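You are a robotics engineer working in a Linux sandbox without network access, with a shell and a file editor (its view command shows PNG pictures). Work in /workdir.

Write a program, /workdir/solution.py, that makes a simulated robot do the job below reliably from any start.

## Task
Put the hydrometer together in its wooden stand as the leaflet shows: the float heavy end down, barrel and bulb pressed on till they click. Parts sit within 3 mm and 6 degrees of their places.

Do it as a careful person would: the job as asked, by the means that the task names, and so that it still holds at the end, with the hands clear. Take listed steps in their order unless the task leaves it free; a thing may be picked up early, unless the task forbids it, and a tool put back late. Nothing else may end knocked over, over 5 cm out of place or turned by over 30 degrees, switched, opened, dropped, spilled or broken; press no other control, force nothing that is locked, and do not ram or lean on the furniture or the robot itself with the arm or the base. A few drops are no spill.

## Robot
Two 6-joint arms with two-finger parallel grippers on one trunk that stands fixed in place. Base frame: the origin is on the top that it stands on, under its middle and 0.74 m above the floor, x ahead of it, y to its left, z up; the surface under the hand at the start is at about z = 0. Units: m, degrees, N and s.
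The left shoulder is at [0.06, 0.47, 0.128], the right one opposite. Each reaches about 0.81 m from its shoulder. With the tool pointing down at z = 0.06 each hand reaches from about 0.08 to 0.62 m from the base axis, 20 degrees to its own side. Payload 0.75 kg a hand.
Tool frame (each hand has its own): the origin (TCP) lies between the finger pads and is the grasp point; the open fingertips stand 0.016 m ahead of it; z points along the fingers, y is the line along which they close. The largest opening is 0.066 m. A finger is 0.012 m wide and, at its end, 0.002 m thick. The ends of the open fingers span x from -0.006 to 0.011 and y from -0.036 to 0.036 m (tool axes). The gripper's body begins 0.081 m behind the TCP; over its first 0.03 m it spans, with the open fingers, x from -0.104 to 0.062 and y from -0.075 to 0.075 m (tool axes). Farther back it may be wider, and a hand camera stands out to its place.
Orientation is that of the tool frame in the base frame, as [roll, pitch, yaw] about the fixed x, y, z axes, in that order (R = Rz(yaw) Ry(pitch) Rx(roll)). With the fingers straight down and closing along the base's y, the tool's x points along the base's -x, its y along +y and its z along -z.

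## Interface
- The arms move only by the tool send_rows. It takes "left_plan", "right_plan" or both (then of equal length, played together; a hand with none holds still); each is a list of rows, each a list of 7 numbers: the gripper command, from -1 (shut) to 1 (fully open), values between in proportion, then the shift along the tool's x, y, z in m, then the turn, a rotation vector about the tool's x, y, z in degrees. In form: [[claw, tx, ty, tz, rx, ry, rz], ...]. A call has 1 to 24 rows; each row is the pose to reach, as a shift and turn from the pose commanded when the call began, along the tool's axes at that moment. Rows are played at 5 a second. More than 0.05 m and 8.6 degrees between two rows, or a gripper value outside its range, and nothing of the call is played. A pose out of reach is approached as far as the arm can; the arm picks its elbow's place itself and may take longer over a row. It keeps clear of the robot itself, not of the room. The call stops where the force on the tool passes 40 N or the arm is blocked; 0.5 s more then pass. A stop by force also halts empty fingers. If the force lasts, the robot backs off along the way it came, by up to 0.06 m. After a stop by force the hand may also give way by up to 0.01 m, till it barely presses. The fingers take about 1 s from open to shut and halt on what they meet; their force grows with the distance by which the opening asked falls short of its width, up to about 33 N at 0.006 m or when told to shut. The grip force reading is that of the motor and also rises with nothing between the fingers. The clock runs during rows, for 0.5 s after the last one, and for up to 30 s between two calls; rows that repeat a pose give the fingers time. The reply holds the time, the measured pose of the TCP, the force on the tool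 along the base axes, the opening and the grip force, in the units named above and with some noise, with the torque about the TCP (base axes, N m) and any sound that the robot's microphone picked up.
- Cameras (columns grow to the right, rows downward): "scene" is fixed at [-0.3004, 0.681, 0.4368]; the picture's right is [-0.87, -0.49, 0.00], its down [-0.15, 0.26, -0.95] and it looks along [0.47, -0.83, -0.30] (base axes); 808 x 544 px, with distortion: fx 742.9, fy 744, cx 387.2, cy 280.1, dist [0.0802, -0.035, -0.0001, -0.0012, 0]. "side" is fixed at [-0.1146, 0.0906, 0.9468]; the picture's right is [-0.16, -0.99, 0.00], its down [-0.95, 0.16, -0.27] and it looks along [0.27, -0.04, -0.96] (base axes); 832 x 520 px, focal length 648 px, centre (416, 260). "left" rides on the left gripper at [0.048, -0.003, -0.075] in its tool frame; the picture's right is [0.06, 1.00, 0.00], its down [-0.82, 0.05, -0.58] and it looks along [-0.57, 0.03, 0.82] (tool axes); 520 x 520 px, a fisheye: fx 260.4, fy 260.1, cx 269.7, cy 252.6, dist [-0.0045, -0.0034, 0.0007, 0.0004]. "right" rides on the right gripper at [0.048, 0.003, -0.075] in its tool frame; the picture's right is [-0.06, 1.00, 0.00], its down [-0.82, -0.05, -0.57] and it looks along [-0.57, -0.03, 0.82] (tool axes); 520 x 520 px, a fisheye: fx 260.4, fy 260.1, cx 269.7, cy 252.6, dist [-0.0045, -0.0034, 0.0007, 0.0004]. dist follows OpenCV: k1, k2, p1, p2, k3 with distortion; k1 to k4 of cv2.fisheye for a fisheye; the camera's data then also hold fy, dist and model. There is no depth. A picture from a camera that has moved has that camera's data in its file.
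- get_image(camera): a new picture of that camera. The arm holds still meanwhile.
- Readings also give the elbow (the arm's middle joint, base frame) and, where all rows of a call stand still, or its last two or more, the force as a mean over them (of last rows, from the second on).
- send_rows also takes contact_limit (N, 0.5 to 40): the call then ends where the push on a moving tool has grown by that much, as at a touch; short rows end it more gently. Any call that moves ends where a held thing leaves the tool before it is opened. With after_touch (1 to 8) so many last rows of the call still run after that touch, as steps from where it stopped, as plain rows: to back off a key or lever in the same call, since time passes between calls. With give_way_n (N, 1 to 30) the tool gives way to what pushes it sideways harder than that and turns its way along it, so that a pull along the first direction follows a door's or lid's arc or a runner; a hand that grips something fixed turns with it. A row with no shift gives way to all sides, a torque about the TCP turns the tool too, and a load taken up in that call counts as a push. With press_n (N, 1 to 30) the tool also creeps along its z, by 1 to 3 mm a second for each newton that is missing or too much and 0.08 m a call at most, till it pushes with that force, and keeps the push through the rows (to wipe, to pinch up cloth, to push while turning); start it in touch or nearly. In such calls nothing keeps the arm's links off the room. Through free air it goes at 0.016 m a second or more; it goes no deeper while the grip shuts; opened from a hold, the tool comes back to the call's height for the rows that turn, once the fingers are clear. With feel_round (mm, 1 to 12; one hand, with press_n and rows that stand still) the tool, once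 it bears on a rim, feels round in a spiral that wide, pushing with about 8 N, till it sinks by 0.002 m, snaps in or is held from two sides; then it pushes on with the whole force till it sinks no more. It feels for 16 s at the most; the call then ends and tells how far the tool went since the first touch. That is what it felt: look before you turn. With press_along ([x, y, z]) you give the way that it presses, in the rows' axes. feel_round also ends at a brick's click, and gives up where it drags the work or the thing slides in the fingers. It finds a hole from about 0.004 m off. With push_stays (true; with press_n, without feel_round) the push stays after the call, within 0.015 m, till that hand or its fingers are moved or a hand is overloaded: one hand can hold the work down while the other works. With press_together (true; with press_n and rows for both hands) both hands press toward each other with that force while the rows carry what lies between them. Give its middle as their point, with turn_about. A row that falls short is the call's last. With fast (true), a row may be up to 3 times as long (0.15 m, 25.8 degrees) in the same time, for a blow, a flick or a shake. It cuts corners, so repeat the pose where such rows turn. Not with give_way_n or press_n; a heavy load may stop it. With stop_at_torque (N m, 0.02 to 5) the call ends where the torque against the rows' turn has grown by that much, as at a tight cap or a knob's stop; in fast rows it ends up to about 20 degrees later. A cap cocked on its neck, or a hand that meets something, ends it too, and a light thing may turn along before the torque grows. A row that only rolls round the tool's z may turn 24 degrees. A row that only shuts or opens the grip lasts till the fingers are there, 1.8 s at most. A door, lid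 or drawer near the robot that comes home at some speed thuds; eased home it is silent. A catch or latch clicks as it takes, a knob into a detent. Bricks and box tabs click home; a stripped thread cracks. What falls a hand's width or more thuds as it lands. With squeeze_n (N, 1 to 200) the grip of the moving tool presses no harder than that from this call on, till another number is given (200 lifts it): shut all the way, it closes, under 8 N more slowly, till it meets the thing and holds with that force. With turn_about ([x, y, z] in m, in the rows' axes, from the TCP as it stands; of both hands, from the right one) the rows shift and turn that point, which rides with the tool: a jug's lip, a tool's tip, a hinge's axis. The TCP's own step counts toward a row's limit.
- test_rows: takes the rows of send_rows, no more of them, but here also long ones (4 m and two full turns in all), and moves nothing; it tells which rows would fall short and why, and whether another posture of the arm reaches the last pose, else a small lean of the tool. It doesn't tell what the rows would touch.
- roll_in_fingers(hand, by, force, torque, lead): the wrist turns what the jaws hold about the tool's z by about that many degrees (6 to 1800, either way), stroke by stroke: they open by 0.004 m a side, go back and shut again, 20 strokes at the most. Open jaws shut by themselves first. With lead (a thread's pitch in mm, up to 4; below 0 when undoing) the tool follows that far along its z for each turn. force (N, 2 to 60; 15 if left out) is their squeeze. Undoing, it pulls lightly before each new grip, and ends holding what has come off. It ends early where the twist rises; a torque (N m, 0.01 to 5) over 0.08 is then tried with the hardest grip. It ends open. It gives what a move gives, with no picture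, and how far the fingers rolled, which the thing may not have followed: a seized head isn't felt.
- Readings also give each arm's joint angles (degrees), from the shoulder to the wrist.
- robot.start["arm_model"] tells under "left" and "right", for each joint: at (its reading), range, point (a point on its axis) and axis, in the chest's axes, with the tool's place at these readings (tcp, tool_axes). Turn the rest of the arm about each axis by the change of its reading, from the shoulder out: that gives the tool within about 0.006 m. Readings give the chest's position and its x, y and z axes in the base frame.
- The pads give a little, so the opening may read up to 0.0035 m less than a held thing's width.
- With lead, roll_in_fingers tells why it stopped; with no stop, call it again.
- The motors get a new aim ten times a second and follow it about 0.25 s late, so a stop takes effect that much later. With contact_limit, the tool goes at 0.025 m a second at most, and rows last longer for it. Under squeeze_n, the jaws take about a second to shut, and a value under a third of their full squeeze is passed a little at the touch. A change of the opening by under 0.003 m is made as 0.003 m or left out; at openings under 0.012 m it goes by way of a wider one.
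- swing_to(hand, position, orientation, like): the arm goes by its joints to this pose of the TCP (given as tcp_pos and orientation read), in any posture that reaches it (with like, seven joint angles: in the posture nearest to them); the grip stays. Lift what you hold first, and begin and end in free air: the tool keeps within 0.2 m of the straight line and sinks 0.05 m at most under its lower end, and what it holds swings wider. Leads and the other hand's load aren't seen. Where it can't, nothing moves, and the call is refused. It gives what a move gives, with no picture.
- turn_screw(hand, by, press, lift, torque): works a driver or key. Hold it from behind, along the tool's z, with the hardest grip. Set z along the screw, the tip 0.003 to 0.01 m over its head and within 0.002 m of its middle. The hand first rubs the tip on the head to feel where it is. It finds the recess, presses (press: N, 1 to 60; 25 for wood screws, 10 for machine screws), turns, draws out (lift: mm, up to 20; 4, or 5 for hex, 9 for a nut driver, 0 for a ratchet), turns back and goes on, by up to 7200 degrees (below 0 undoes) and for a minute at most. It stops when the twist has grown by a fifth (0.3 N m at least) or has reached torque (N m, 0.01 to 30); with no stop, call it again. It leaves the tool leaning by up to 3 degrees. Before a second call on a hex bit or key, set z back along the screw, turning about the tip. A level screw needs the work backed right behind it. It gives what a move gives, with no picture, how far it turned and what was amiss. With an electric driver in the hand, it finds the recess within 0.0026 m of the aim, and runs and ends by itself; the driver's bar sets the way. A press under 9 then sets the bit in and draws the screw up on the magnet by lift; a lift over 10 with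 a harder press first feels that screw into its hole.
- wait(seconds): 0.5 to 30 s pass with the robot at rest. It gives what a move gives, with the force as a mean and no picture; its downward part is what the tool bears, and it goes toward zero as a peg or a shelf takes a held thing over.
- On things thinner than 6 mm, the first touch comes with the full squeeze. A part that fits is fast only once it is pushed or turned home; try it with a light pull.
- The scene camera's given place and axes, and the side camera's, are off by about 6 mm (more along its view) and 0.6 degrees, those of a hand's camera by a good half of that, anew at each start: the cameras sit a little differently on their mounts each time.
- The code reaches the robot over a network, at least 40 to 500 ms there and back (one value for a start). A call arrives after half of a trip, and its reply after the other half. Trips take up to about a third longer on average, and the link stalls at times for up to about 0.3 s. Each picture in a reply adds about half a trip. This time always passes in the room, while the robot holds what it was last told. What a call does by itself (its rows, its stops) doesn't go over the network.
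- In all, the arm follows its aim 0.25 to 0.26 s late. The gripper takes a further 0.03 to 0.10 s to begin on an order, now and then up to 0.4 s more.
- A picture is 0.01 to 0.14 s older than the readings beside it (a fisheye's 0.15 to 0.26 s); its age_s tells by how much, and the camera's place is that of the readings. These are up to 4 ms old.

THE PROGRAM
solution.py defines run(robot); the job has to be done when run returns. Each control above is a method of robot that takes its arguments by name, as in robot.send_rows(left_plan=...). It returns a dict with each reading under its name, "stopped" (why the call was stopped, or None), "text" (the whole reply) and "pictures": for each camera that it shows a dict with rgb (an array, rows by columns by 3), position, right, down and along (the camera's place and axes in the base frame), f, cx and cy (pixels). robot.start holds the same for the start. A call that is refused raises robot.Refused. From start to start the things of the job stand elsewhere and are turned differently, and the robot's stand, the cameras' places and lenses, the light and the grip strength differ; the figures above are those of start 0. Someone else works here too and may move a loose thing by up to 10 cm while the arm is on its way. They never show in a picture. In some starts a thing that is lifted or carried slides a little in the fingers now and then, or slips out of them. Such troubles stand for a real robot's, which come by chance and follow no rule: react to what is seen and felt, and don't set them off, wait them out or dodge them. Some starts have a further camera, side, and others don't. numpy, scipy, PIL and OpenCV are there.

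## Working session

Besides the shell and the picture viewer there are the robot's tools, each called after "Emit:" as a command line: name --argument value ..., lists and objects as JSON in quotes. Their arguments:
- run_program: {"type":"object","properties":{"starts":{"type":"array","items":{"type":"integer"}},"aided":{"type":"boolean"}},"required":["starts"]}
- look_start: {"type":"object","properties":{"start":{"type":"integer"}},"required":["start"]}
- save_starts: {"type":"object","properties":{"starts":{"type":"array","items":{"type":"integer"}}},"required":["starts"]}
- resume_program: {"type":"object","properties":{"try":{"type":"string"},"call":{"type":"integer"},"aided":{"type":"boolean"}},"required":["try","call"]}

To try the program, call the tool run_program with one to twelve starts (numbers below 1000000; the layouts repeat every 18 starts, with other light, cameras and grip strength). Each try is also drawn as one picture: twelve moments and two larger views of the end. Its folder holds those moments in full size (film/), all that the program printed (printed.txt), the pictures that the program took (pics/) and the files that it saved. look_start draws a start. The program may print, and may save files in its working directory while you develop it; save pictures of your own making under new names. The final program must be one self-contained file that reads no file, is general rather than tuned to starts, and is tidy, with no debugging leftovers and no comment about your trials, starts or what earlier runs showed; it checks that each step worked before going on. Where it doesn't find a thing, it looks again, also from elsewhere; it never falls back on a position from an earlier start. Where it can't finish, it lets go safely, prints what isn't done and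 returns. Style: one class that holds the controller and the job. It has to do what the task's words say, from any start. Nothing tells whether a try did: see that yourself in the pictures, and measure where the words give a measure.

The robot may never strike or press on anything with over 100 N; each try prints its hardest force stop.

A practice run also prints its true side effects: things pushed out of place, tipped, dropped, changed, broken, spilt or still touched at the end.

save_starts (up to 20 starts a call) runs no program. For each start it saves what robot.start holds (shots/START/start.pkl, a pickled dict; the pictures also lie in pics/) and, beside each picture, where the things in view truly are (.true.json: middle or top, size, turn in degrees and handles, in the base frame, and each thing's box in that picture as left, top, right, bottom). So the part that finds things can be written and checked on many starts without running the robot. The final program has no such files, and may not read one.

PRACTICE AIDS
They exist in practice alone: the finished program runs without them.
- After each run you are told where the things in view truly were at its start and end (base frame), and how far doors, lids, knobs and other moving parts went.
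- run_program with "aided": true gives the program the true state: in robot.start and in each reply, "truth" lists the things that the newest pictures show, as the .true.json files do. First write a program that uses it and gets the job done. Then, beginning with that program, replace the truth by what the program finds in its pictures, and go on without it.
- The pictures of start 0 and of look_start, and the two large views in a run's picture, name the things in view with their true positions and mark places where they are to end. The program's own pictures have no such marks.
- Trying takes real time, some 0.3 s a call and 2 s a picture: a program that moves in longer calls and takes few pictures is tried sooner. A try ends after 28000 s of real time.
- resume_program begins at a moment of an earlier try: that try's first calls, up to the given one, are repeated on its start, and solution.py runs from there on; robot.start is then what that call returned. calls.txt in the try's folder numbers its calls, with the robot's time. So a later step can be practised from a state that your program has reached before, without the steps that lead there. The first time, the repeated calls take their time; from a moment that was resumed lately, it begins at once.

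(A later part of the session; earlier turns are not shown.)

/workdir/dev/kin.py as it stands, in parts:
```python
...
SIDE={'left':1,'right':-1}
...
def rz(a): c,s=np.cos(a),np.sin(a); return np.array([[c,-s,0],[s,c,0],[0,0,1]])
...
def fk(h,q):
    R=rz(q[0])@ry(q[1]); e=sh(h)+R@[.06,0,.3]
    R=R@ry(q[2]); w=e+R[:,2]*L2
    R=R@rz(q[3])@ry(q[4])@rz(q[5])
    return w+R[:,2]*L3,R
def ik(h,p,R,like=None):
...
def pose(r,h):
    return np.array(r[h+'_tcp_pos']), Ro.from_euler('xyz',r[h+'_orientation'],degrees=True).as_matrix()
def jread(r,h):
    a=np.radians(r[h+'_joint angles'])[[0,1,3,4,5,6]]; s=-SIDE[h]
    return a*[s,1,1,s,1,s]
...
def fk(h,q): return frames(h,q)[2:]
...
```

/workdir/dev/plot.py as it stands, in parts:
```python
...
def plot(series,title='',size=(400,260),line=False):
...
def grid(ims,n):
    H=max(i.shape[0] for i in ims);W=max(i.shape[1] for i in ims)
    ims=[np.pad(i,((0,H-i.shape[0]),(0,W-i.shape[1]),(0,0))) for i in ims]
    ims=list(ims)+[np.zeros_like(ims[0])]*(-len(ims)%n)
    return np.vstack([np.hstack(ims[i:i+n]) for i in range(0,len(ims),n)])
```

View /workdir/v/a.png

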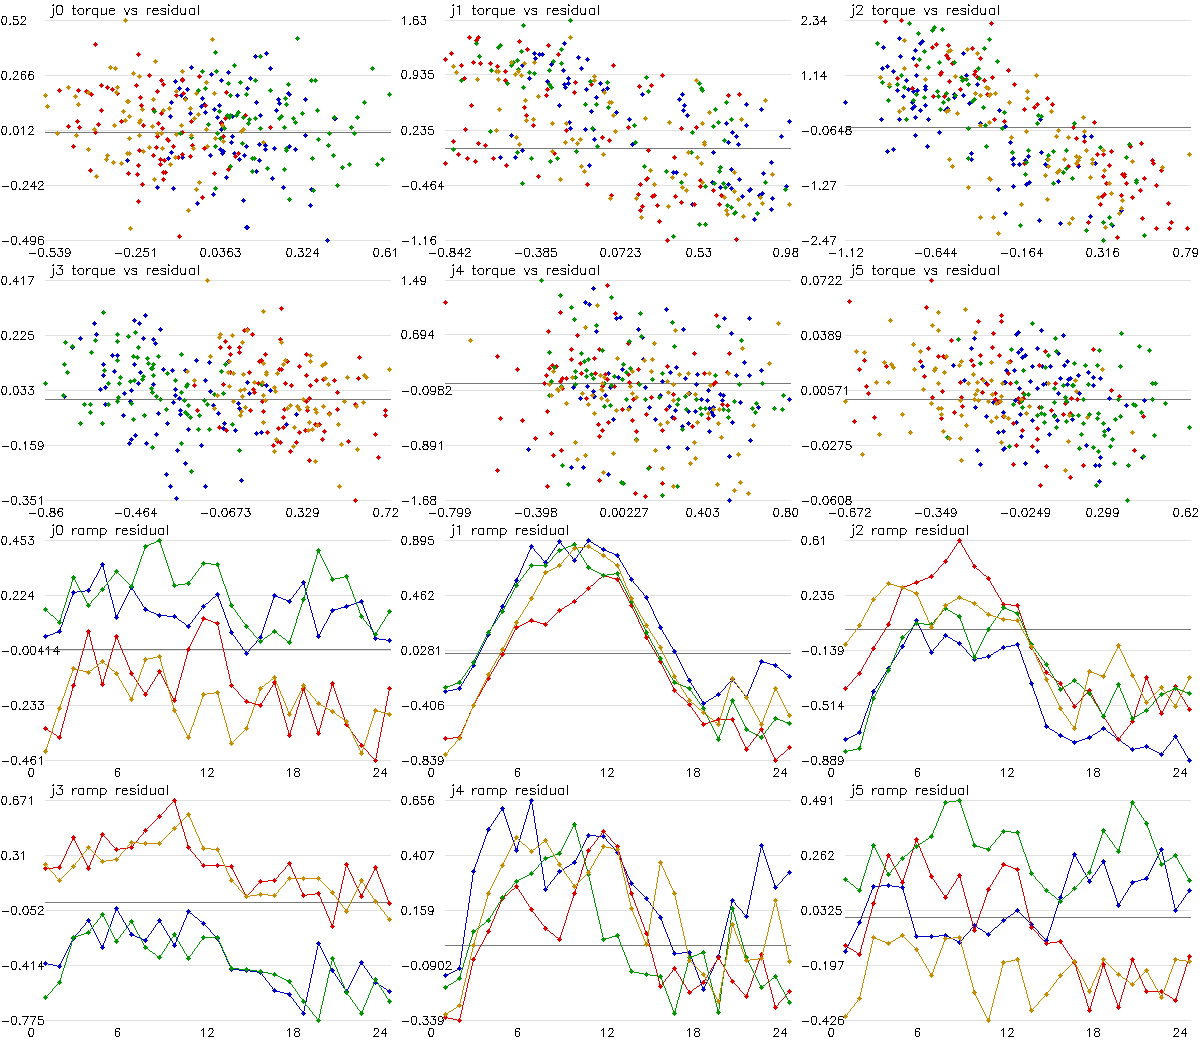

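```bash
cd /workdir; cat > dev/basic.py <<'E'
from kin import *
import time,pickle
D=np.diag([-1.,1,-1])
class Basic:
    def __init__(s,robot):
        s.robot=robot; s.r=r=robot.start
        s.cmd={h:pose(r,h) for h in SIDE}
        s.qc={h:jread(r,h) for h in SIDE}
        s.claw={h:1. for h in SIDE}
        s.log=[];s.pics=[]
    def play(s,P,**kw):
        a={}
        for h in P:
            p0,R0=s.cmd[h]; rows=[]
            for q in P[h]:
                p,R=fk(h,q)
                rows.append([s.claw[h],*map(float,R0.T@(p-p0)),*map(float,Ro.from_matrix(R0.T@R).as_rotvec(degrees=True))])
            a[h+'_plan']=rows
            s.cmd[h]=(p,R); s.qc[h]=q
        r=s.r=s.robot.send_rows(**a,**kw)
        ex=[(k,v) for k,v in r.items() if not k.startswith(('left_','right_','chest','text','truth','pictures','stopped','time','left joints','right joints'))]
        if r['stopped'] or ex: print(r['time'],r['stopped'],ex)
        if r['stopped']:
            for h in P:
                s.cmd[h]=pose(r,h); s.qc[h]=ik(h,*s.cmd[h],jread(r,h))
        s.log.append((dict(s.qc),r))
        return r
    def go(s,T,hold=0,step=.03,**kw):
        n=1
        for h in T:
            Q=[fk(h,s.qc[h]+(T[h]-s.qc[h])*k/20) for k in range(21)]
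            for (p,R),(p0,R0) in zip(Q,Q[1:]):
                n=max(n,int(np.ceil(20*np.linalg.norm(p-p0)/step)),int(np.ceil(20*Ro.from_matrix(R0.T@R).magnitude()/np.radians(7.5))))
        P={h:[s.qc[h]+(T[h]-s.qc[h])*k/n for k in range(1,n+1)]+[T[h]]*hold for h in T}
        for i in range(0,n+hold,24): r=s.play({h:P[h][i:i+24] for h in P},**kw)
        return r
    def to(s,h,p,R,**kw): return s.go({h:ik(h,np.array(p,float),R,s.qc[h])},**kw)
    def pic(s,c,tag=''):
        r=s.robot.get_image(camera=c)
        s.pics.append(dict(cam=c,tag=tag,pic=r['pictures'][c],r={k:v for k,v in s.r.items() if k!='pictures'},truth=r.get('truth'),qc=dict(s.qc)))
    def save(s):
        pickle.dump(s.log,open('log.pkl','wb')); pickle.dump(s.pics,open('pics.pkl','wb'))
E
cat > solution.py <<'E'
import sys; sys.path.insert(0,'/workdir/dev')
from basic import *
def run(robot):
    b=Basic(robot)
    q0={h:ik(h,np.array([.2,.1*SIDE[h],.24]),rz(-1.1*SIDE[h])@D,b.qc[h]) for h in SIDE}
    b.go(q0)
    print(robot.get_image(camera='left').keys())
    for i in range(40):
        b.go({'left':q0['left']+np.radians([.03*i,0,0,0,0,0]),'right':q0['right']+np.radians([0,0,.05*i,0,-.05*i,0])})
    b.go(q0)
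    for i in range(40):
        b.go({'left':q0['left']+np.radians([0,0,0,.06*i,0,0]),'right':q0['right']+np.radians([0,.06*i,-.06*i,0,0,0])},hold=1)
    b.save()
E
```

```text
(no output)
```

Emit:
run_program --starts '[0]' --aided true

```text
start 0: the program ran to its end; ended at 89 s after 83 calls; force stops 0; side effects: none; picture: runs/005_start0/film.png
truly, at the start (base frame, m): rubber nozzle middle [0.102, 0.014, 0.03], turned 128.0 degrees; yellow collar middle [0.048, -0.17, 0.007], turned 114.0 degrees; striped float middle [0.16, -0.135, 0.056], turned -90.0 degrees; clear barrel middle [0.229, 0.239, 0.076], turned -126.0 degrees; red rubber bulb middle [0.261, -0.094, 0.023], turned 74.0 degrees; leaflet middle [0.456, -0.037, 0.133], turned -103.0 degrees; drying rack middle [0.203, 0.203, 0.025], turned -126.0 degrees; long drying rack middle [0.16, -0.22, 0.02], turned -90.0 degrees
truly, at the end (base frame, m): rubber nozzle middle [0.102, 0.014, 0.03], turned 128.0 degrees; yellow collar middle [0.048, -0.17, 0.007], turned 114.0 degrees; striped float middle [0.16, -0.135, 0.056], turned -90.0 degrees; clear barrel middle [0.229, 0.239, 0.076], turned -126.0 degrees; red rubber bulb middle [0.261, -0.094, 0.023], turned 74.0 degrees; drying rack middle [0.203, 0.203, 0.025], turned -126.0 degrees; long drying rack middle [0.16, -0.22, 0.02], turned -90.0 degrees; leaflet middle [0.456, -0.037, 0.133], turned -103.0 degrees
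dict_keys(['stopped', 'text', 'taken', 'truth', 'pictures'])
```

```bash
cd /workdir; python3 - <<'E'
import sys;sys.path.insert(0,'/workdir/dev')
from kin import *;from plot import *
import pickle
log=pickle.load(open(f'/workdir/runs/005_start0/log.pkl','rb'))
ims=[]
for sl in (slice(1,41),slice(42,82)):
  for h in SIDE:
    L=log[sl]
    C=np.degrees([c[h] for c,r in L]); M=np.degrees([ik(h,*pose(r,h),c[h]) for c,r in L]); J=np.degrees([jread(r,h) for c,r in L])
    ims.append(plot([(np.arange(40),M[:,j]-C[0,j]) for j in range(6)],h+' from tcp',line=True,size=(600,300)))
    ims.append(plot([(np.arange(40),J[:,j]-C[0,j]) for j in range(6)],h+' joints',line=True,size=(600,300)))
cv2.imwrite('v/a.png',grid(ims,2))
E
```

```text
(no output)
```

View /workdir/v/a.png

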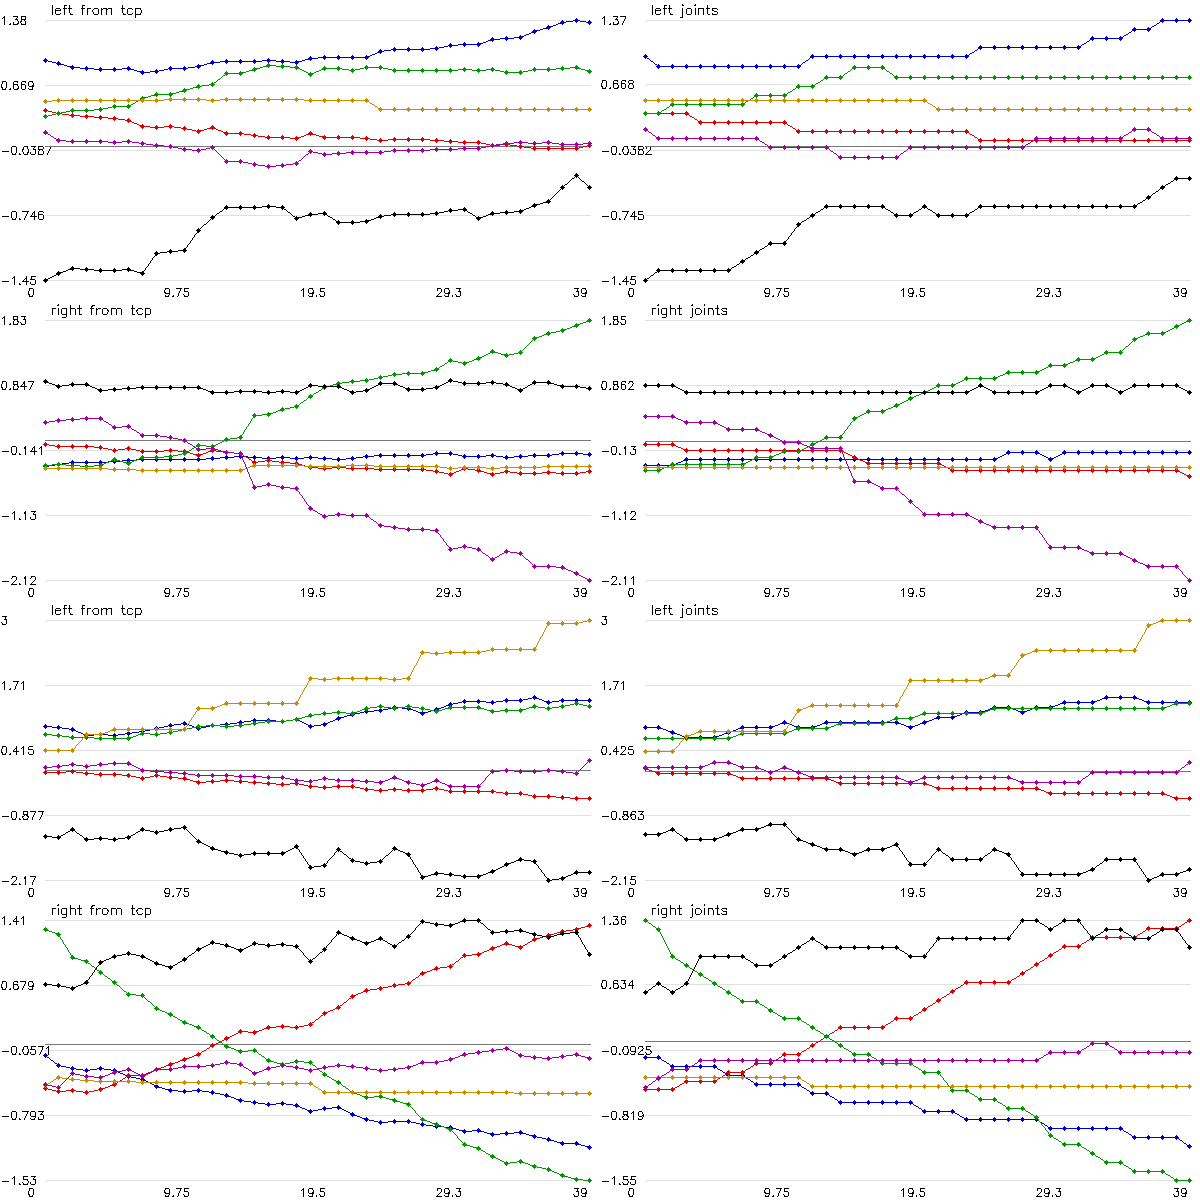

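```bash
cd /workdir; cat > solution.py <<'E'
import sys; sys.path.insert(0,'/workdir/dev')
from basic import *
def run(robot):
    b=Basic(robot)
    q0={h:ik(h,np.array([.2,.1*SIDE[h],.24]),rz(-1.1*SIDE[h])@D,b.qc[h]) for h in SIDE}
    b.go(q0)
    L=[]
    for i in range(15): L.append(robot.wait(seconds=1))
    for i in range(25): L.append(robot.send_rows(left_plan=[[1,0,0,0,0,0,0]],right_plan=[[1,0,0,0,0,0,0]]))
    for i in range(30): L.append(robot.send_rows(left_plan=[[1,0,0.0002,0,0,0,0]],right_plan=[[1,0,0.0005,0,0,0,0]]))
    for i in range(30): L.append(robot.send_rows(left_plan=[[1,0,-0.001,0,0,0,0]],right_plan=[[1,0,0.002*(-1)**i,0,0,0,0]]))
    for i in range(30): L.append(robot.send_rows(left_plan=[[1,0,0.01*(-1)**i,0,0,0,0]],right_plan=[[1,0,0.03*(-1)**i,0,0,0,0]]))
    pickle.dump(L,open('log.pkl','wb'))
E
```

```text
(no output)
```

Emit:
run_program --starts '[0]'

```text
start 0: the program ran to its end; ended at 139 s after 131 calls; force stops 0; side effects: none; picture: runs/006_start0/film.png
truly, at the start (base frame, m): rubber nozzle middle [0.102, 0.014, 0.03], turned 128.0 degrees; yellow collar middle [0.048, -0.17, 0.007], turned 114.0 degrees; striped float middle [0.16, -0.135, 0.056], turned -90.0 degrees; clear barrel middle [0.229, 0.239, 0.076], turned -126.0 degrees; red rubber bulb middle [0.261, -0.094, 0.023], turned 74.0 degrees; leaflet middle [0.456, -0.037, 0.133], turned -103.0 degrees; drying rack middle [0.203, 0.203, 0.025], turned -126.0 degrees; long drying rack middle [0.16, -0.22, 0.02], turned -90.0 degrees
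truly, at the end (base frame, m): rubber nozzle middle [0.102, 0.014, 0.03], turned 128.0 degrees; yellow collar middle [0.048, -0.17, 0.007], turned 114.0 degrees; striped float middle [0.16, -0.135, 0.056], turned -90.0 degrees; clear barrel middle [0.229, 0.239, 0.076], turned -126.0 degrees; red rubber bulb middle [0.261, -0.094, 0.023], turned 74.0 degrees; drying rack middle [0.203, 0.203, 0.025], turned -126.0 degrees; long drying rack middle [0.16, -0.22, 0.02], turned -90.0 degrees; leaflet middle [0.456, -0.037, 0.133], turned -103.0 degrees
```

```bash
cd /workdir; python3 - <<'E'
import sys;sys.path.insert(0,'/workdir/dev')
from kin import *;from plot import *
import pickle
L=pickle.load(open(f'/workdir/runs/006_start0/log.pkl','rb'))
ims=[]
for h in SIDE:
    p0=np.array([.2,.1*SIDE[h],.24]);R0=rz(-1.1*SIDE[h])@np.diag([-1.,1,-1])
    P=np.array([R0.T@(pose(r,h)[0]-p0) for r in L])*1000
    c=np.cumsum([0]*40+([.2]*30+[-1]*30+[10,-10]*15 if h=='left' else [.5]*30+[2,-2]*15+[30,-30]*15))
    P[:,1]-=c
    W=np.array([Ro.from_matrix(R0.T@pose(r,h)[1]).as_rotvec(degrees=True) for r in L])
    ims.append(plot([(np.arange(len(L)),P[:,j]) for j in range(3)],h+' pos err',line=True,size=(800,330)))
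    ims.append(plot([(np.arange(len(L)),W[:,j]) for j in range(3)],h+' rot err',line=True,size=(800,330)))
cv2.imwrite('v/a.png',grid(ims,2))
E
```

```text
(no output)
```

View /workdir/v/a.png

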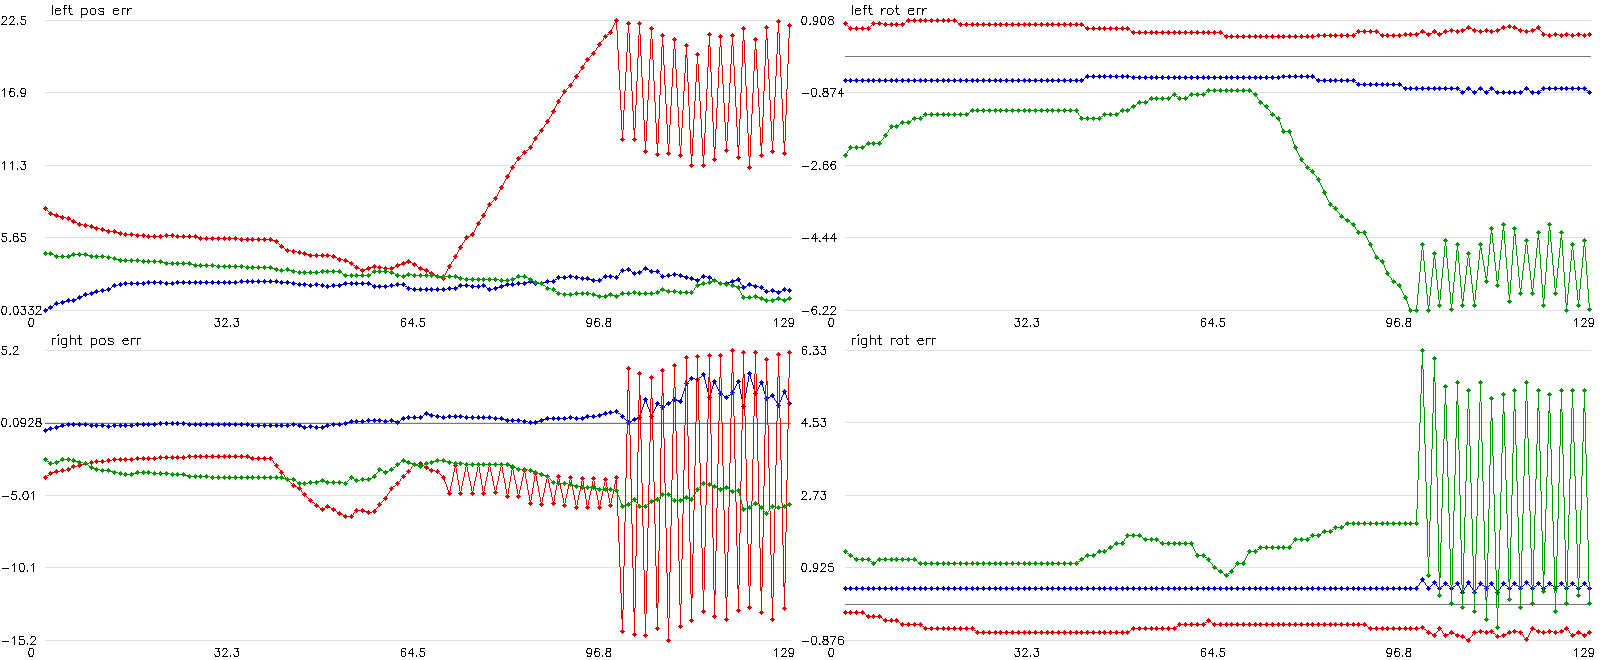

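```bash
cd /workdir; python3 -c "
import cv2
a=cv2.imread('runs/006_start0/film.png');print(a.shape)
cv2.imwrite('v/a.png',cv2.resize(a,None,fx=.7,fy=.7,interpolation=cv2.INTER_AREA))"
```

```text
(1000, 1280, 3)
```

View /workdir/v/a.png

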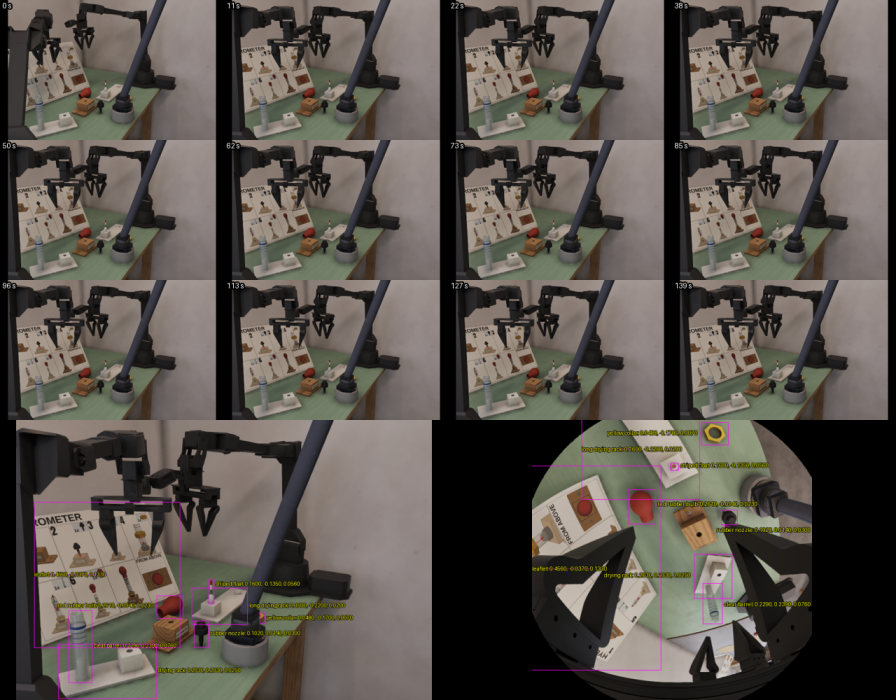

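```bash
cd /workdir; cat > solution.py <<'E'
import sys; sys.path.insert(0,'/workdir/dev')
from basic import *
def run(robot):
    b=Basic(robot)
    b.to('right',[.30,-.33,.25],rz(.5)@D)
    q0={h:ik(h,np.array([.2,.03,.24]),rz(-1.1*SIDE[h])@D,b.qc[h]) for h in ['left']}
    q0['right']=b.qc['right']
    b.go(q0)
    for i in range(30):
        b.go({'left':q0['left']+np.radians([.03*i,0,0,0,0,0]),'right':q0['right']+np.radians([0,0,.05*i,0,-.05*i,0])})
    b.go(q0)
    for i in range(30):
        b.go({'left':q0['left']+np.radians([0,.06*i,-.06*i,0,0,0]),'right':q0['right']+np.radians([0,0,0,.06*i,0,0])},hold=1)
    b.go(q0)
    rng=np.random.default_rng(1)
    for i in range(40):
        b.go({h:q0[h]+np.radians(rng.uniform(-2,2,6)) for h in SIDE},step=.03 if i<20 else .004)
    b.save()
E
```

```text
(no output)
```

Emit:
run_program --starts '[0]' --aided true

```text
start 0: the program ran to its end; ended at 129 s after 104 calls; force stops 0; side effects: none; picture: runs/007_start0/film.png
truly, at the start (base frame, m): rubber nozzle middle [0.102, 0.014, 0.03], turned 128.0 degrees; yellow collar middle [0.048, -0.17, 0.007], turned 114.0 degrees; striped float middle [0.16, -0.135, 0.056], turned -90.0 degrees; clear barrel middle [0.229, 0.239, 0.076], turned -126.0 degrees; red rubber bulb middle [0.261, -0.094, 0.023], turned 74.0 degrees; leaflet middle [0.456, -0.037, 0.133], turned -103.0 degrees; drying rack middle [0.203, 0.203, 0.025], turned -126.0 degrees; long drying rack middle [0.16, -0.22, 0.02], turned -90.0 degrees
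truly, at the end (base frame, m): rubber nozzle middle [0.102, 0.014, 0.03], turned 128.0 degrees; yellow collar middle [0.048, -0.17, 0.007], turned 114.0 degrees; striped float middle [0.16, -0.135, 0.056], turned -90.0 degrees; clear barrel middle [0.229, 0.239, 0.076], turned -126.0 degrees; red rubber bulb middle [0.261, -0.094, 0.023], turned 74.0 degrees; drying rack middle [0.203, 0.203, 0.025], turned -126.0 degrees; leaflet middle [0.456, -0.037, 0.133], turned -103.0 degrees; long drying rack middle [0.16, -0.22, 0.02], turned -90.0 degrees
```

```bash
cd /workdir; python3 - <<'E'
import sys;sys.path.insert(0,'/workdir/dev')
from kin import *;from plot import *
import pickle
log=pickle.load(open(f'/workdir/runs/007_start0/log.pkl','rb'))
ims=[]
for h in SIDE:
  for sl in (slice(2,32),slice(33,63)):
    L=log[sl]
    C=np.degrees([c[h] for c,r in L]); M=np.degrees([ik(h,*pose(r,h),c[h]) for c,r in L])
    ims.append(plot([(np.arange(30),M[:,j]-C[0,j]) for j in range(6)],h+' from tcp',line=True,size=(500,280)))
S=[[] for j in range(6)]
for h in SIDE:
  for sl in (slice(63,84),slice(83,104)):
    L=log[sl]
    C=np.degrees([c[h] for c,r in L]); M=np.degrees([ik(h,*pose(r,h),c[h]) for c,r in L])
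    for j in range(6): S[j].append((C[1:,j]-M[:-1,j],C[1:,j]-M[1:,j]))
ims+=[plot(S[j],f'j{j} residual vs demanded',size=(500,280)) for j in range(6)]
cv2.imwrite('v/a.png',grid(ims,3))
E
```

```text
(no output)
```

View /workdir/v/a.png

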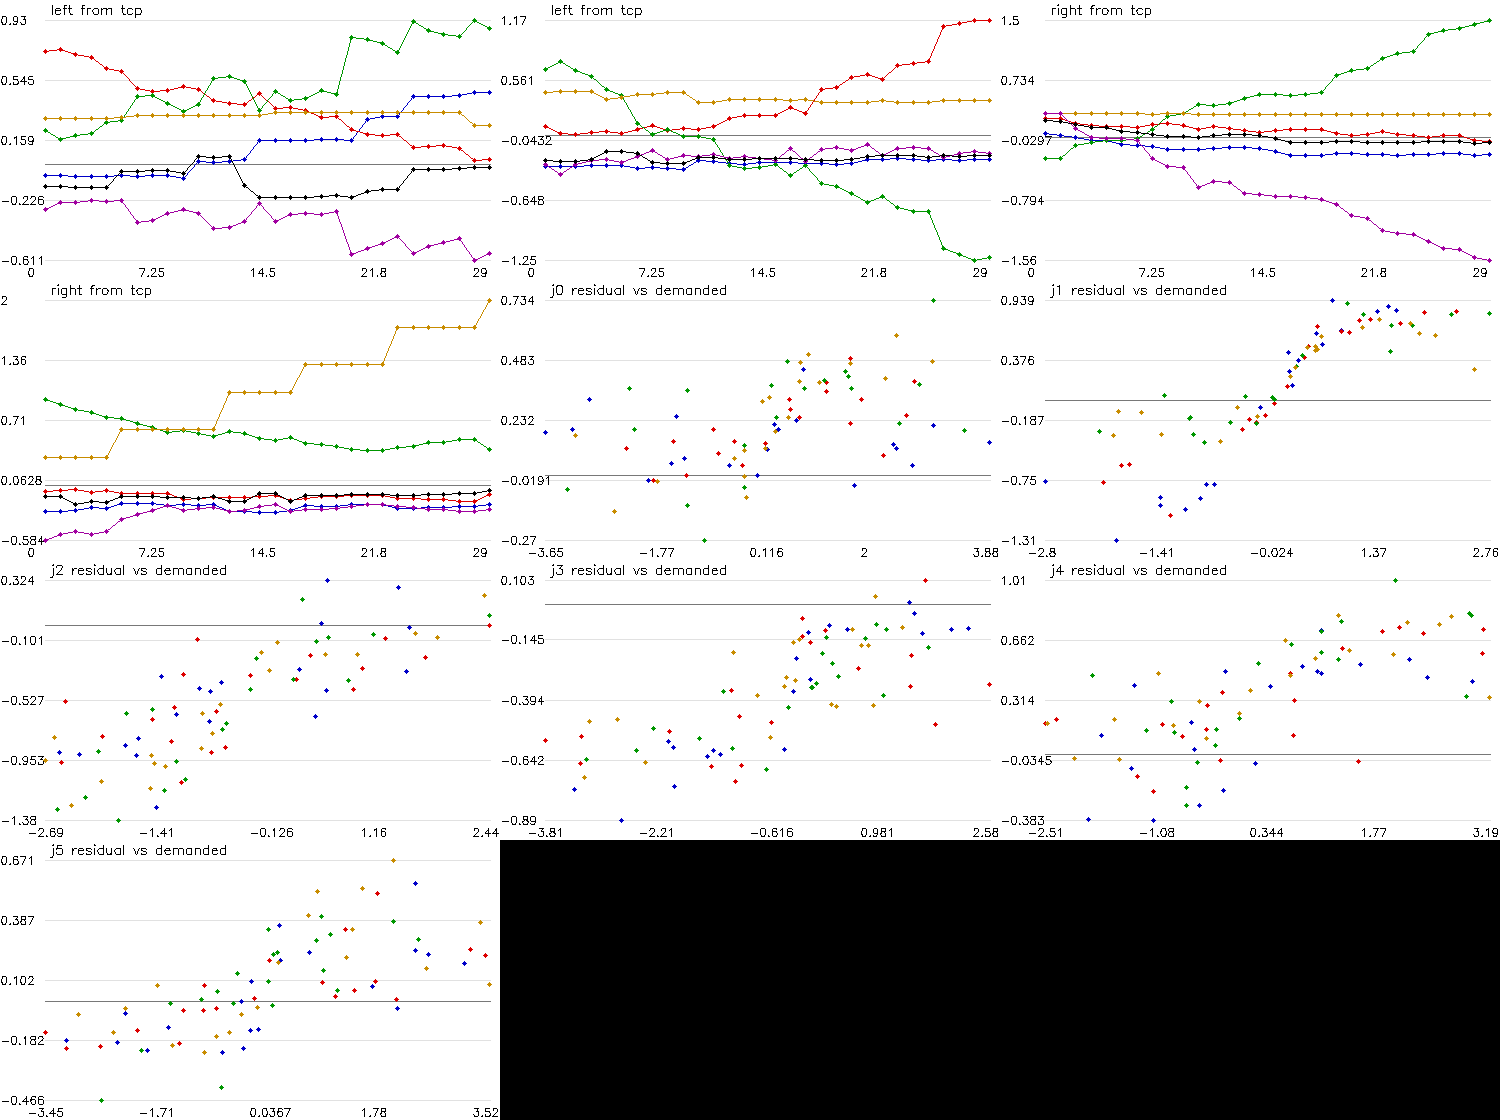

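```bash
cd /workdir; cat > solution.py <<'E'
import sys; sys.path.insert(0,'/workdir/dev')
from basic import *
CP=np.array([.048,0,-.075]);CA=np.array([-.57,0,.82])
def ok(h,q,zmin):
    if q is None: return False
    d=np.degrees(q); p,R=fk(h,q)
    pts=p+np.array([[0,0,.016],[.062,.075,-.08],[.062,-.075,-.08],[-.104,.075,-.08],[-.104,-.075,-.08],[-.17,0,-.09]])@R.T
    return -12<d[1]<60 and 15<d[2]<150 and abs(d[3])<120 and 15<d[4]<120 and abs(d[5])<165 and pts[0,2]>zmin and pts[1:,2].min()>max(zmin,.155) and (pts[:,0]-.45*pts[:,2]).max()<.27 and np.hypot(pts[:,0],pts[:,1]).min()>.09 and pts[:,0].min()>.03
def run(robot):
    b=Basic(robot); rng=np.random.default_rng(2)
    T={t['name']:np.array(t['centre']) for t in robot.start['truth']}
    park={h:ik(h,np.array([.36,.40*SIDE[h],.27]),rz(-.3*SIDE[h])@D,b.qc[h]) for h in SIDE}
    b.go(park)
    b.pic('scene');b.pic('side')
    for h in SIDE:
        home=ik(h,np.array([.22,.12*SIDE[h],.27]),rz(-1.1*SIDE[h])@D,b.qc[h])
        b.go({h:home})
        Q=[]
        while len(Q)<22:
            az=rng.uniform(-np.pi,np.pi); t=rng.uniform(0,1.1)
            R=rz(az)@ry(t)@rz(rng.uniform(-np.pi,np.pi))@D
            c=np.array([.17,.04*SIDE[h],0])+rng.normal(0,.04,3)*[1,1,0]-R@(CA*.6+np.array([0,0,.4]))*rng.uniform(.22,.42)
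            q=ik(h,c-R@CP,R,home)
            if ok(h,q,.17) and c[1]*SIDE[h]>-.05 and all(ok(h,home+(q-home)*k/8,.17) for k in range(8)): Q.append(q)
        for q in Q:
            if not all(ok(h,b.qc[h]+(q-b.qc[h])*k/8,.17) for k in range(8)): b.go({h:home})
            b.go({h:q},hold=1); b.pic(h,'far')
        b.go({h:home})
        T['stand']=np.array([.17,0,.02])
        for n,top in (('stand',.07),('rubber nozzle',.06),('yellow collar',.03),('striped float',.105),('clear barrel',.145),('red rubber bulb',.05)):
            if T[n][1]*SIDE[h]<-.03: continue
            k=0
            for az in rng.permutation(np.arange(0,360,30)):
                R=rz(np.radians(az))@D
                p=np.r_[T[n][:2],top+.045]+R[:,0]*.035
                q=ik(h,p,R,home); up=ik(h,np.r_[p[:2],max(.2,p[2])],R,home)
                if q is None or up is None or abs(q[5])>2.8 or up[1]<(-.3 if h=='right' else -.5): continue
                pts=p+np.array([[.062,.075,-.08],[.062,-.075,-.08],[-.104,.075,-.08],[-.104,-.075,-.08],[-.17,0,-.09]])@R.T
                if np.hypot(pts[:,0],pts[:,1]).min()<.09 or (pts[:,0]-.45*pts[:,2]).max()>.28: continue
                b.go({h:up});b.go({h:q},hold=1);b.pic(h,n);b.go({h:up});k+=1
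                if k==3: break
        b.go({h:home})
        for c in (1,.6,.2,-.2,-.6,-1):
            b.claw[h]=c; b.go({h:home},hold=4); b.pic(h,'claw')
        b.pic('left' if h=='right' else 'right','other');b.pic('scene','hand');b.pic('side','hand')
        b.claw[h]=1.
        b.go({h:park[h]})
    b.save()
E
```

```text
(no output)
```

Emit:
run_program --starts '[0,6]' --aided true

```text
start 0: the program ran to its end; ended at 306 s after 203 calls; force stops 0; side effects: none; picture: runs/008_start0/film.png
truly, at the start (base frame, m): rubber nozzle middle [0.102, 0.014, 0.03], turned 128.0 degrees; yellow collar middle [0.048, -0.17, 0.007], turned 114.0 degrees; striped float middle [0.16, -0.135, 0.056], turned -90.0 degrees; clear barrel middle [0.229, 0.239, 0.076], turned -126.0 degrees; red rubber bulb middle [0.261, -0.094, 0.023], turned 74.0 degrees; leaflet middle [0.456, -0.037, 0.133], turned -103.0 degrees; drying rack middle [0.203, 0.203, 0.025], turned -126.0 degrees; long drying rack middle [0.16, -0.22, 0.02], turned -90.0 degrees
truly, at the end (base frame, m): rubber nozzle middle [0.102, 0.014, 0.03], turned 128.0 degrees; yellow collar middle [0.048, -0.17, 0.007], turned 114.0 degrees; striped float middle [0.16, -0.135, 0.056], turned -90.0 degrees; clear barrel middle [0.229, 0.239, 0.076], turned -126.0 degrees; red rubber bulb middle [0.261, -0.094, 0.023], turned 74.0 degrees; leaflet middle [0.456, -0.037, 0.133], turned -103.0 degrees; drying rack middle [0.203, 0.203, 0.025], turned -126.0 degrees; long drying rack middle [0.16, -0.22, 0.02], turned -90.0 degrees
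rm would meet the robot's body; short by 0.017 m and 0.0 degrees)"), ('stops so far', 1)]
253.8 None [('right hand out of reach, approached as far as the arm can', "row 1 (row 1: the arm would meet the robot's body; short by 0.018 m and 0.0 degrees)"), ('stops so far', 1)]
254.8 None [('right hand out of reach, approached as far as the arm can', "row 1 (row 1: the arm would meet the robot's body; short by 0.012 m and 7.0 degrees)"), ('stops so far', 1)]
255.8 None [('right hand out of reach, approached as far as the arm can', "row 1 (row 1: the arm would meet the robot's body; short by 0.026 m and 0.0 degrees)"), ('stops so far', 1)]
257.3 None [('stops so far', 1)]
258.2 None [('right hand out of reach, approached as far as the arm can', 'row 1 (row 1: the arm is stretched; short by 0.006 m and 7.0 degrees)'), ('stops so far', 1)]
259.7 None [('stops so far', 1)]
261.3 None [('stops so far', 1)]
262.7 None [('right hand out of reach, approached as far as the arm can', "row 3 (row 3: the arm would meet the robot's body; short by 0.003 m and 7.0 degrees)"), ('stops so far', 1)]
265.2 None [('stops so far', 1)]
266.6 None [('stops so far', 1)]
268.1 None [('stops so far', 1)]
269.1 None [('right hand out of reach, approached as far as the arm can', 'row 1 (row 1: the arm is stretched; short by 0.017 m and 0.0 degrees)'), ('stops so far', 1)]
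270.9 None [('stops so far', 1)]
272.8 None [('stops so far', 1)]
274.1 None [('right hand out of reach, approached as far as the arm can', 'row 3 (row 3: the arm is stretched; short by 0.003 m and 4.0 degrees)'), ('stops so far', 1)]
277.5 None [('stops so far', 1)]
279.2 None [('stops so far', 1)]
281.1 None [('stops so far', 1)]
283.3 None [('right hand out of reach, approached as far as the arm can', 'row 7 (row 7: the arm is stretched; short by 0.005 m and 7.0 degrees)'), ('stops so far', 1)]
284.3 None [('stops so far', 1)]
286.0 None [('stops so far', 1)]
288.2 None [('stops so far', 1)]
289.1 None [('right hand out of reach, approached as far as the arm can', 'row 1 (row 1: the arm is stretched; short by 0.011 m and 3.0 degrees)'), ('stops so far', 1)]
290.9 None [('stops so far', 1)]
293.2 None [('stops so far', 1)]
295.6 None [('stops so far', 1)]
297.9 None [('stops so far', 1)]
300.2 None [('stops so far', 1)]
302.5 None [('stops so far', 1)]
305.5 None [('right hand out of reach, approached as far as the arm can', 'row 1 (row 1: the arm is stretched; short by 0.027 m and 3.0 degrees)'), ('stops so far', 1)]

start 6: the program ran to its end; ended at 372 s after 201 calls; force stops 0; side effects: none; picture: runs/008_start6/film.png
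truly, at the start (base frame, m): rubber nozzle middle [0.221, 0.086, 0.03], turned 79.0 degrees; yellow collar middle [0.035, -0.123, 0.007], turned 165.0 degrees; striped float middle [0.172, -0.224, 0.056], turned -75.0 degrees; clear barrel middle [0.085, 0.261, 0.076], turned -90.0 degrees; red rubber bulb middle [0.062, -0.234, 0.023], turned 111.0 degrees; leaflet middle [0.426, -0.051, 0.133], turned -100.0 degrees; long drying rack middle [0.194, -0.306, 0.02], turned -75.0 degrees; drying rack middle [0.085, 0.216, 0.025], turned -90.0 degrees
truly, at the end (base frame, m): rubber nozzle middle [0.288, 0.147, 0.013], turned 83.0 degrees; yellow collar middle [0.035, -0.123, 0.007], turned 165.0 degrees; striped float middle [0.172, -0.224, 0.056], turned -75.0 degrees; clear barrel middle [0.085, 0.261, 0.076], turned -90.0 degrees; red rubber bulb middle [0.062, -0.234, 0.023], turned 111.0 degrees; leaflet middle [0.465, -0.025, 0.133], turned -91.0 degrees; long drying rack middle [0.194, -0.306, 0.02], turned -75.0 degrees; drying rack middle [0.085, 0.216, 0.025], turned -90.0 degrees
117.2 None [('left hand out of reach, approached as far as the arm can', "row 3 (row 3: the arm would meet the robot's body; short by 0.004 m and 7.0 degrees)")]
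118.3 None [('left hand out of reach, approached as far as the arm can', "row 1 (row 1: the arm would meet the robot's body; short by 0.026 m and 0.0 degrees)")]
120.0 None [('left hand out of reach, approached as far as the arm can', "row 1 (row 1: the arm would meet the robot's body; short by 0.029 m and 0.0 degrees)")]
129.2 None [('left hand out of reach, approached as far as the arm can', 'row 10 (row 10: the arm is stretched; short by 0.004 m and 4.0 degrees)')]
134.4 None [('left hand out of reach, approached as far as the arm can', 'row 1 (row 1: the arm is stretched; short by 0.003 m and 3.0 degrees)')]
141.8 None [('left hand out of reach, approached as far as the arm can', "row 10 (row 10: the arm would meet the robot's body; short by 0.011 m and 8.0 degrees)")]
153.5 None [('left hand out of reach, approached as far as the arm can', 'row 1 (row 1: joint 6 at its end (1 is at the shoulder); short by 0.003 m and 8.0 degrees)')]
162.8 None [('left hand out of reach, approached as far as the arm can', 'row 1 (row 1: the arm is stretched; short by 0.004 m and 2.0 degrees)')]
181.5 None [('left hand out of reach, approached as far as the arm can', 'row 1 (row 1: the arm is stretched; short by 0.03 m and 4.0 degrees)')]
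184.9 None [('right hand out of reach, approached as far as the arm can', 'row 12 (row 12: the arm would meet the other arm; short by 0.026 m and 3.0 degrees)')]
186.2 None [('right hand out of reach, approached as far as the arm can', 'row 2 (row 2: the arm would meet the other arm; short by 0.006 m and 6.0 degrees)')]
190.0 None [('right hand out of reach, approached as far as the arm can', 'row 12 (row 12: joint 5 at its end (1 is at the shoulder); short by 0.004 m and 2.0 degrees)')]
203.0 None [('right hand out of reach, approached as far as the arm can', 'row 22 (row 22: joint 6 at its end (1 is at the shoulder); short by 0.004 m and 7.0 degrees)')]
231.7 None [('right hand out of reach, approached as far as the arm can', 'row 12 (row 12: joint 5 at its end (1 is at the shoulder); short by 0.006 m and 3.0 degrees)')]
```

```bash
cd /workdir; python3 - <<'E'
import sys;sys.path.insert(0,'/workdir/dev')
from kin import *;from plot import *
import pickle
np.set_printoptions(precision=1,suppress=True,linewidth=200)
for run in ('008_start0','008_start6'):
  log=pickle.load(open(f'/workdir/runs/{run}/log.pkl','rb'))
  n=0
  for i,(c,r) in enumerate(log):
    ex=[v for k,v in r.items() if 'out of reach' in k]
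    e={h:np.r_[(pose(r,h)[0]-fk(h,c[h])[0])*1000,Ro.from_matrix(pose(r,h)[1]@fk(h,c[h])[1].T).as_rotvec(degrees=True)] for h in SIDE}
    h=max(e,key=lambda h:np.abs(e[h]).max())
    if ex or r['stopped'] or np.abs(e[h]).max()>16 or n:
        print(i,r['time'],h,np.degrees(c[h]),np.degrees(jread(r,h)),e[h],fk(h,c[h])[0]*1000,ex,r['stopped']); n+=1
    if n>7: break
  P=pickle.load(open(f'/workdir/runs/{run}/pics.pkl','rb'))
  print([(p['cam'][0],p['tag'][:3],int(p['r']['time'])) for p in P])
E
```

```text
33 106.7 left [-80.9  24.1  61.7   0.   94.2 -80.9] [-76.7  18.7  70.2   0.4  91.2  -0.5] [ 30.3  30.1  -0.6   0.3  -0.3 -76.2] [135.   0. 200.] ["row 3 (row 3: the arm would meet the robot's body; short by 0.003 m and 7.0 degrees)"] None
34 107.7 left [-80.9  25.3  76.1   0.   78.6 -80.9] [-76.7  18.7  70.1   0.4  91.2  -0.5] [ 30.3  30.1  84.5   0.3  -0.3 -76.2] [135.  -0. 115.] ["row 1 (row 1: the arm would meet the robot's body; short by 0.029 m and 0.0 degrees)"] None
35 109.0 left [-80.9  24.1  61.7   0.   94.2 -80.9] [-76.7  18.7  70.    0.4  91.4  -0.5] [ 30.2  30.2   0.1   0.3  -0.3 -76.1] [135.   0. 200.] ["row 1 (row 1: the arm would meet the robot's body; short by 0.027 m and 0.0 degrees)"] None
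36 110.9 left [-59.9 -17.1 113.3   0.   83.8 -59.9] [-60.2  47.6  15.8   0.2 116.7  15.6] [ 129.5 -228.4   20.8    0.2    0.1  -75.7] [194. 239. 200.] ['row 6 (row 6: the arm is stretched; short by 0.007 m and 0.0 degrees)'] None
37 112.1 left [-59.9 -16.8 115.    0.   81.8 -59.9] [-60.2  45.2  24.8   0.1 111.2  15.7] [ 131.  -231.5   10.2    0.6    1.1  -75.8] [194. 239. 190.] [] None
38 113.7 left [-59.9 -17.1 113.3   0.   83.8 -59.9] [-60.2  47.8  15.1   0.1 116.9  15.7] [ 129.6 -228.9   22.2    0.    -0.3  -75.8] [194. 239. 200.] [] None
39 114.8 left [-57.  -19.5 115.4   0.   84.1 -27. ] [-60.   48.   14.8   0.1 117.   25.2] [ 127.1 -245.8   22.    -0.1   -0.3  -55.1] [198.7 256.5 200. ] ['row 2 (row 2: the arm is stretched; short by 0.003 m and 3.0 degrees)'] None
40 116.0 left [-57.  -19.2 117.1   0.   82.1 -27. ] [-59.9  44.9  25.8   0.1 110.4  25.3] [ 129.2 -247.4    8.5    0.7    0.9  -55.1] [198.7 256.5 190. ] [] None
[('s', '', 3), ('s', '', 3), ('l', 'far', 10), ('l', 'far', 12), ('l', 'far', 15), ('l', 'far', 22), ('l', 'far', 30), ('l', 'far', 35), ('l', 'far', 39), ('l', 'far', 42), ('l', 'far', 49), ('l', 'far', 53), ('l', 'far', 58), ('l', 'far', 60), ('l', 'far', 64), ('l', 'far', 72), ('l', 'far', 79), ('l', 'far', 81), ('l', 'far', 83), ('l', 'far', 87), ('l', 'far', 88), ('l', 'far', 91), ('l', 'far', 95), ('l', 'far', 97), ('l', 'sta', 103), ('l', 'sta', 107), ('l', 'cle', 112), ('l', 'cle', 116), ('l', 'cle', 119), ('l', 'cla', 123), ('l', 'cla', 126), ('l', 'cla', 128), ('l', 'cla', 130), ('l', 'cla', 133), ('l', 'cla', 135), ('r', 'oth', 135), ('s', 'han', 135), ('s', 'han', 135), ('r', 'far', 145), ('r', 'far', 148), ('r', 'far', 149), ('r', 'far', 152), ('r', 'far', 155), ('r', 'far', 161), ('r', 'far', 164), ('r', 'far', 170), ('r', 'far', 176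), ('r', 'far', 179), ('r', 'far', 184), ('r', 'far', 189), ('r', 'far', 191), ('r', 'far', 193), ('r', 'far', 197), ('r', 'far', 200), ('r', 'far', 205), ('r', 'far', 208), ('r', 'far', 211), ('r', 'far', 214), ('r', 'far', 217), ('r', 'far', 220), ('r', 'sta', 226), ('r', 'sta', 232), ('r', 'yel', 236), ('r', 'yel', 244), ('r', 'yel', 252), ('r', 'str', 255), ('r', 'str', 259), ('r', 'str', 266), ('r', 'red', 270), ('r', 'red', 279), ('r', 'red', 286), ('r', 'cla', 290), ('r', 'cla', 293), ('r', 'cla', 295), ('r', 'cla', 297), ('r', 'cla', 300), ('r', 'cla', 302), ('l', 'oth', 302), ('s', 'han', 302), ('s', 'han', 302)]
33 117.2 left [-80.9  24.1  61.7   0.   94.2 -80.9] [-76.6  18.6  70.7   0.4  90.9  -0.2] [ 31.3  30.9  -2.2   0.4  -0.2 -76.4] [135.   0. 200.] ["row 3 (row 3: the arm would meet the robot's body; short by 0.004 m and 7.0 degrees)"] None
34 118.3 left [-80.9  25.3  76.1   0.   78.6 -80.9] [-76.7  18.6  70.6   0.4  90.8  -0.2] [ 31.   30.4  82.9   0.3  -0.4 -76.4] [135.  -0. 115.] ["row 1 (row 1: the arm would meet the robot's body; short by 0.026 m and 0.0 degrees)"] None
35 120.0 left [-80.9  24.1  61.7   0.   94.2 -80.9] [-76.7  18.6  70.7   0.4  90.7  -0.2] [ 30.6  30.4  -2.1   0.3  -0.4 -76.4] [135.   0. 200.] ["row 1 (row 1: the arm would meet the robot's body; short by 0.029 m and 0.0 degrees)"] None
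36 122.0 left [-70.4   5.8  88.1   0.   86.1 -40.4] [-65.2  34.8  43.8   0.2 100.8  40.7] [  86.1 -101.9    0.2   -0.2   -0.7  -75.8] [190.7 103.5 200. ] [] None
37 123.9 left [-70.4   9.8 101.5   0.   68.7 -40.4] [-65.3  35.2  62.2   0.2  82.8  40.8] [  86.2 -104.7   -4.     0.1   -0.1  -76.2] [190.7 103.5 105. ] [] None
38 126.2 left [-70.4   5.8  88.1   0.   86.1 -40.4] [-65.4  35.   43.7   0.2 100.9  40.9] [  85.  -102.6   -1.1   -0.1   -0.5  -76.1] [190.7 103.5 200. ] [] None
39 129.2 left [-63.   14.2  76.7   0.   89.1 117. ] [-66.7  49.9  15.6   0.3 114.  106.9] [  19.  -114.     0.1   -0.3   -0.3    6.5] [256.  86. 200.] ['row 10 (row 10: the arm is stretched; short by 0.004 m and 4.0 degrees)'] None
40 131.0 left [-63.   17.2  90.7   0.   72.1 117. ] [-66.7  42.7  50.6   0.3  87.8 107. ] [  19.3 -114.5  -13.3    1.     0.1    6.3] [256.  86. 105.] [] None
[('s', '', 4), ('s', '', 4), ('l', 'far', 11), ('l', 'far', 13), ('l', 'far', 16), ('l', 'far', 24), ('l', 'far', 33), ('l', 'far', 38), ('l', 'far', 42), ('l', 'far', 46), ('l', 'far', 54), ('l', 'far', 59), ('l', 'far', 63), ('l', 'far', 65), ('l', 'far', 70), ('l', 'far', 78), ('l', 'far', 86), ('l', 'far', 89), ('l', 'far', 91), ('l', 'far', 94), ('l', 'far', 97), ('l', 'far', 99), ('l', 'far', 104), ('l', 'far', 107), ('l', 'sta', 113), ('l', 'sta', 118), ('l', 'rub', 123), ('l', 'rub', 131), ('l', 'rub', 136), ('l', 'cle', 145), ('l', 'cle', 154), ('l', 'cle', 159), ('l', 'cla', 164), ('l', 'cla', 167), ('l', 'cla', 169), ('l', 'cla', 172), ('l', 'cla', 175), ('l', 'cla', 177), ('r', 'oth', 177), ('s', 'han', 177), ('s', 'han', 177), ('r', 'far', 186), ('r', 'far', 190), ('r', 'far', 192), ('r', 'far', 197), ('r', 'far', 203), ('r', 'far', 211), ('r', 'far', 215), ('r', 'far', 221), ('r', 'far', 227), ('r',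 'far', 231), ('r', 'far', 237), ('r', 'far', 241), ('r', 'far', 244), ('r', 'far', 246), ('r', 'far', 251), ('r', 'far', 255), ('r', 'far', 261), ('r', 'far', 263), ('r', 'far', 267), ('r', 'far', 271), ('r', 'far', 274), ('r', 'far', 277), ('r', 'sta', 284), ('r', 'sta', 291), ('r', 'str', 299), ('r', 'str', 310), ('r', 'str', 315), ('r', 'red', 328), ('r', 'red', 342), ('r', 'cla', 352), ('r', 'cla', 355), ('r', 'cla', 358), ('r', 'cla', 360), ('r', 'cla', 363), ('r', 'cla', 366), ('l', 'oth', 366), ('s', 'han', 366), ('s', 'han', 366)]
```

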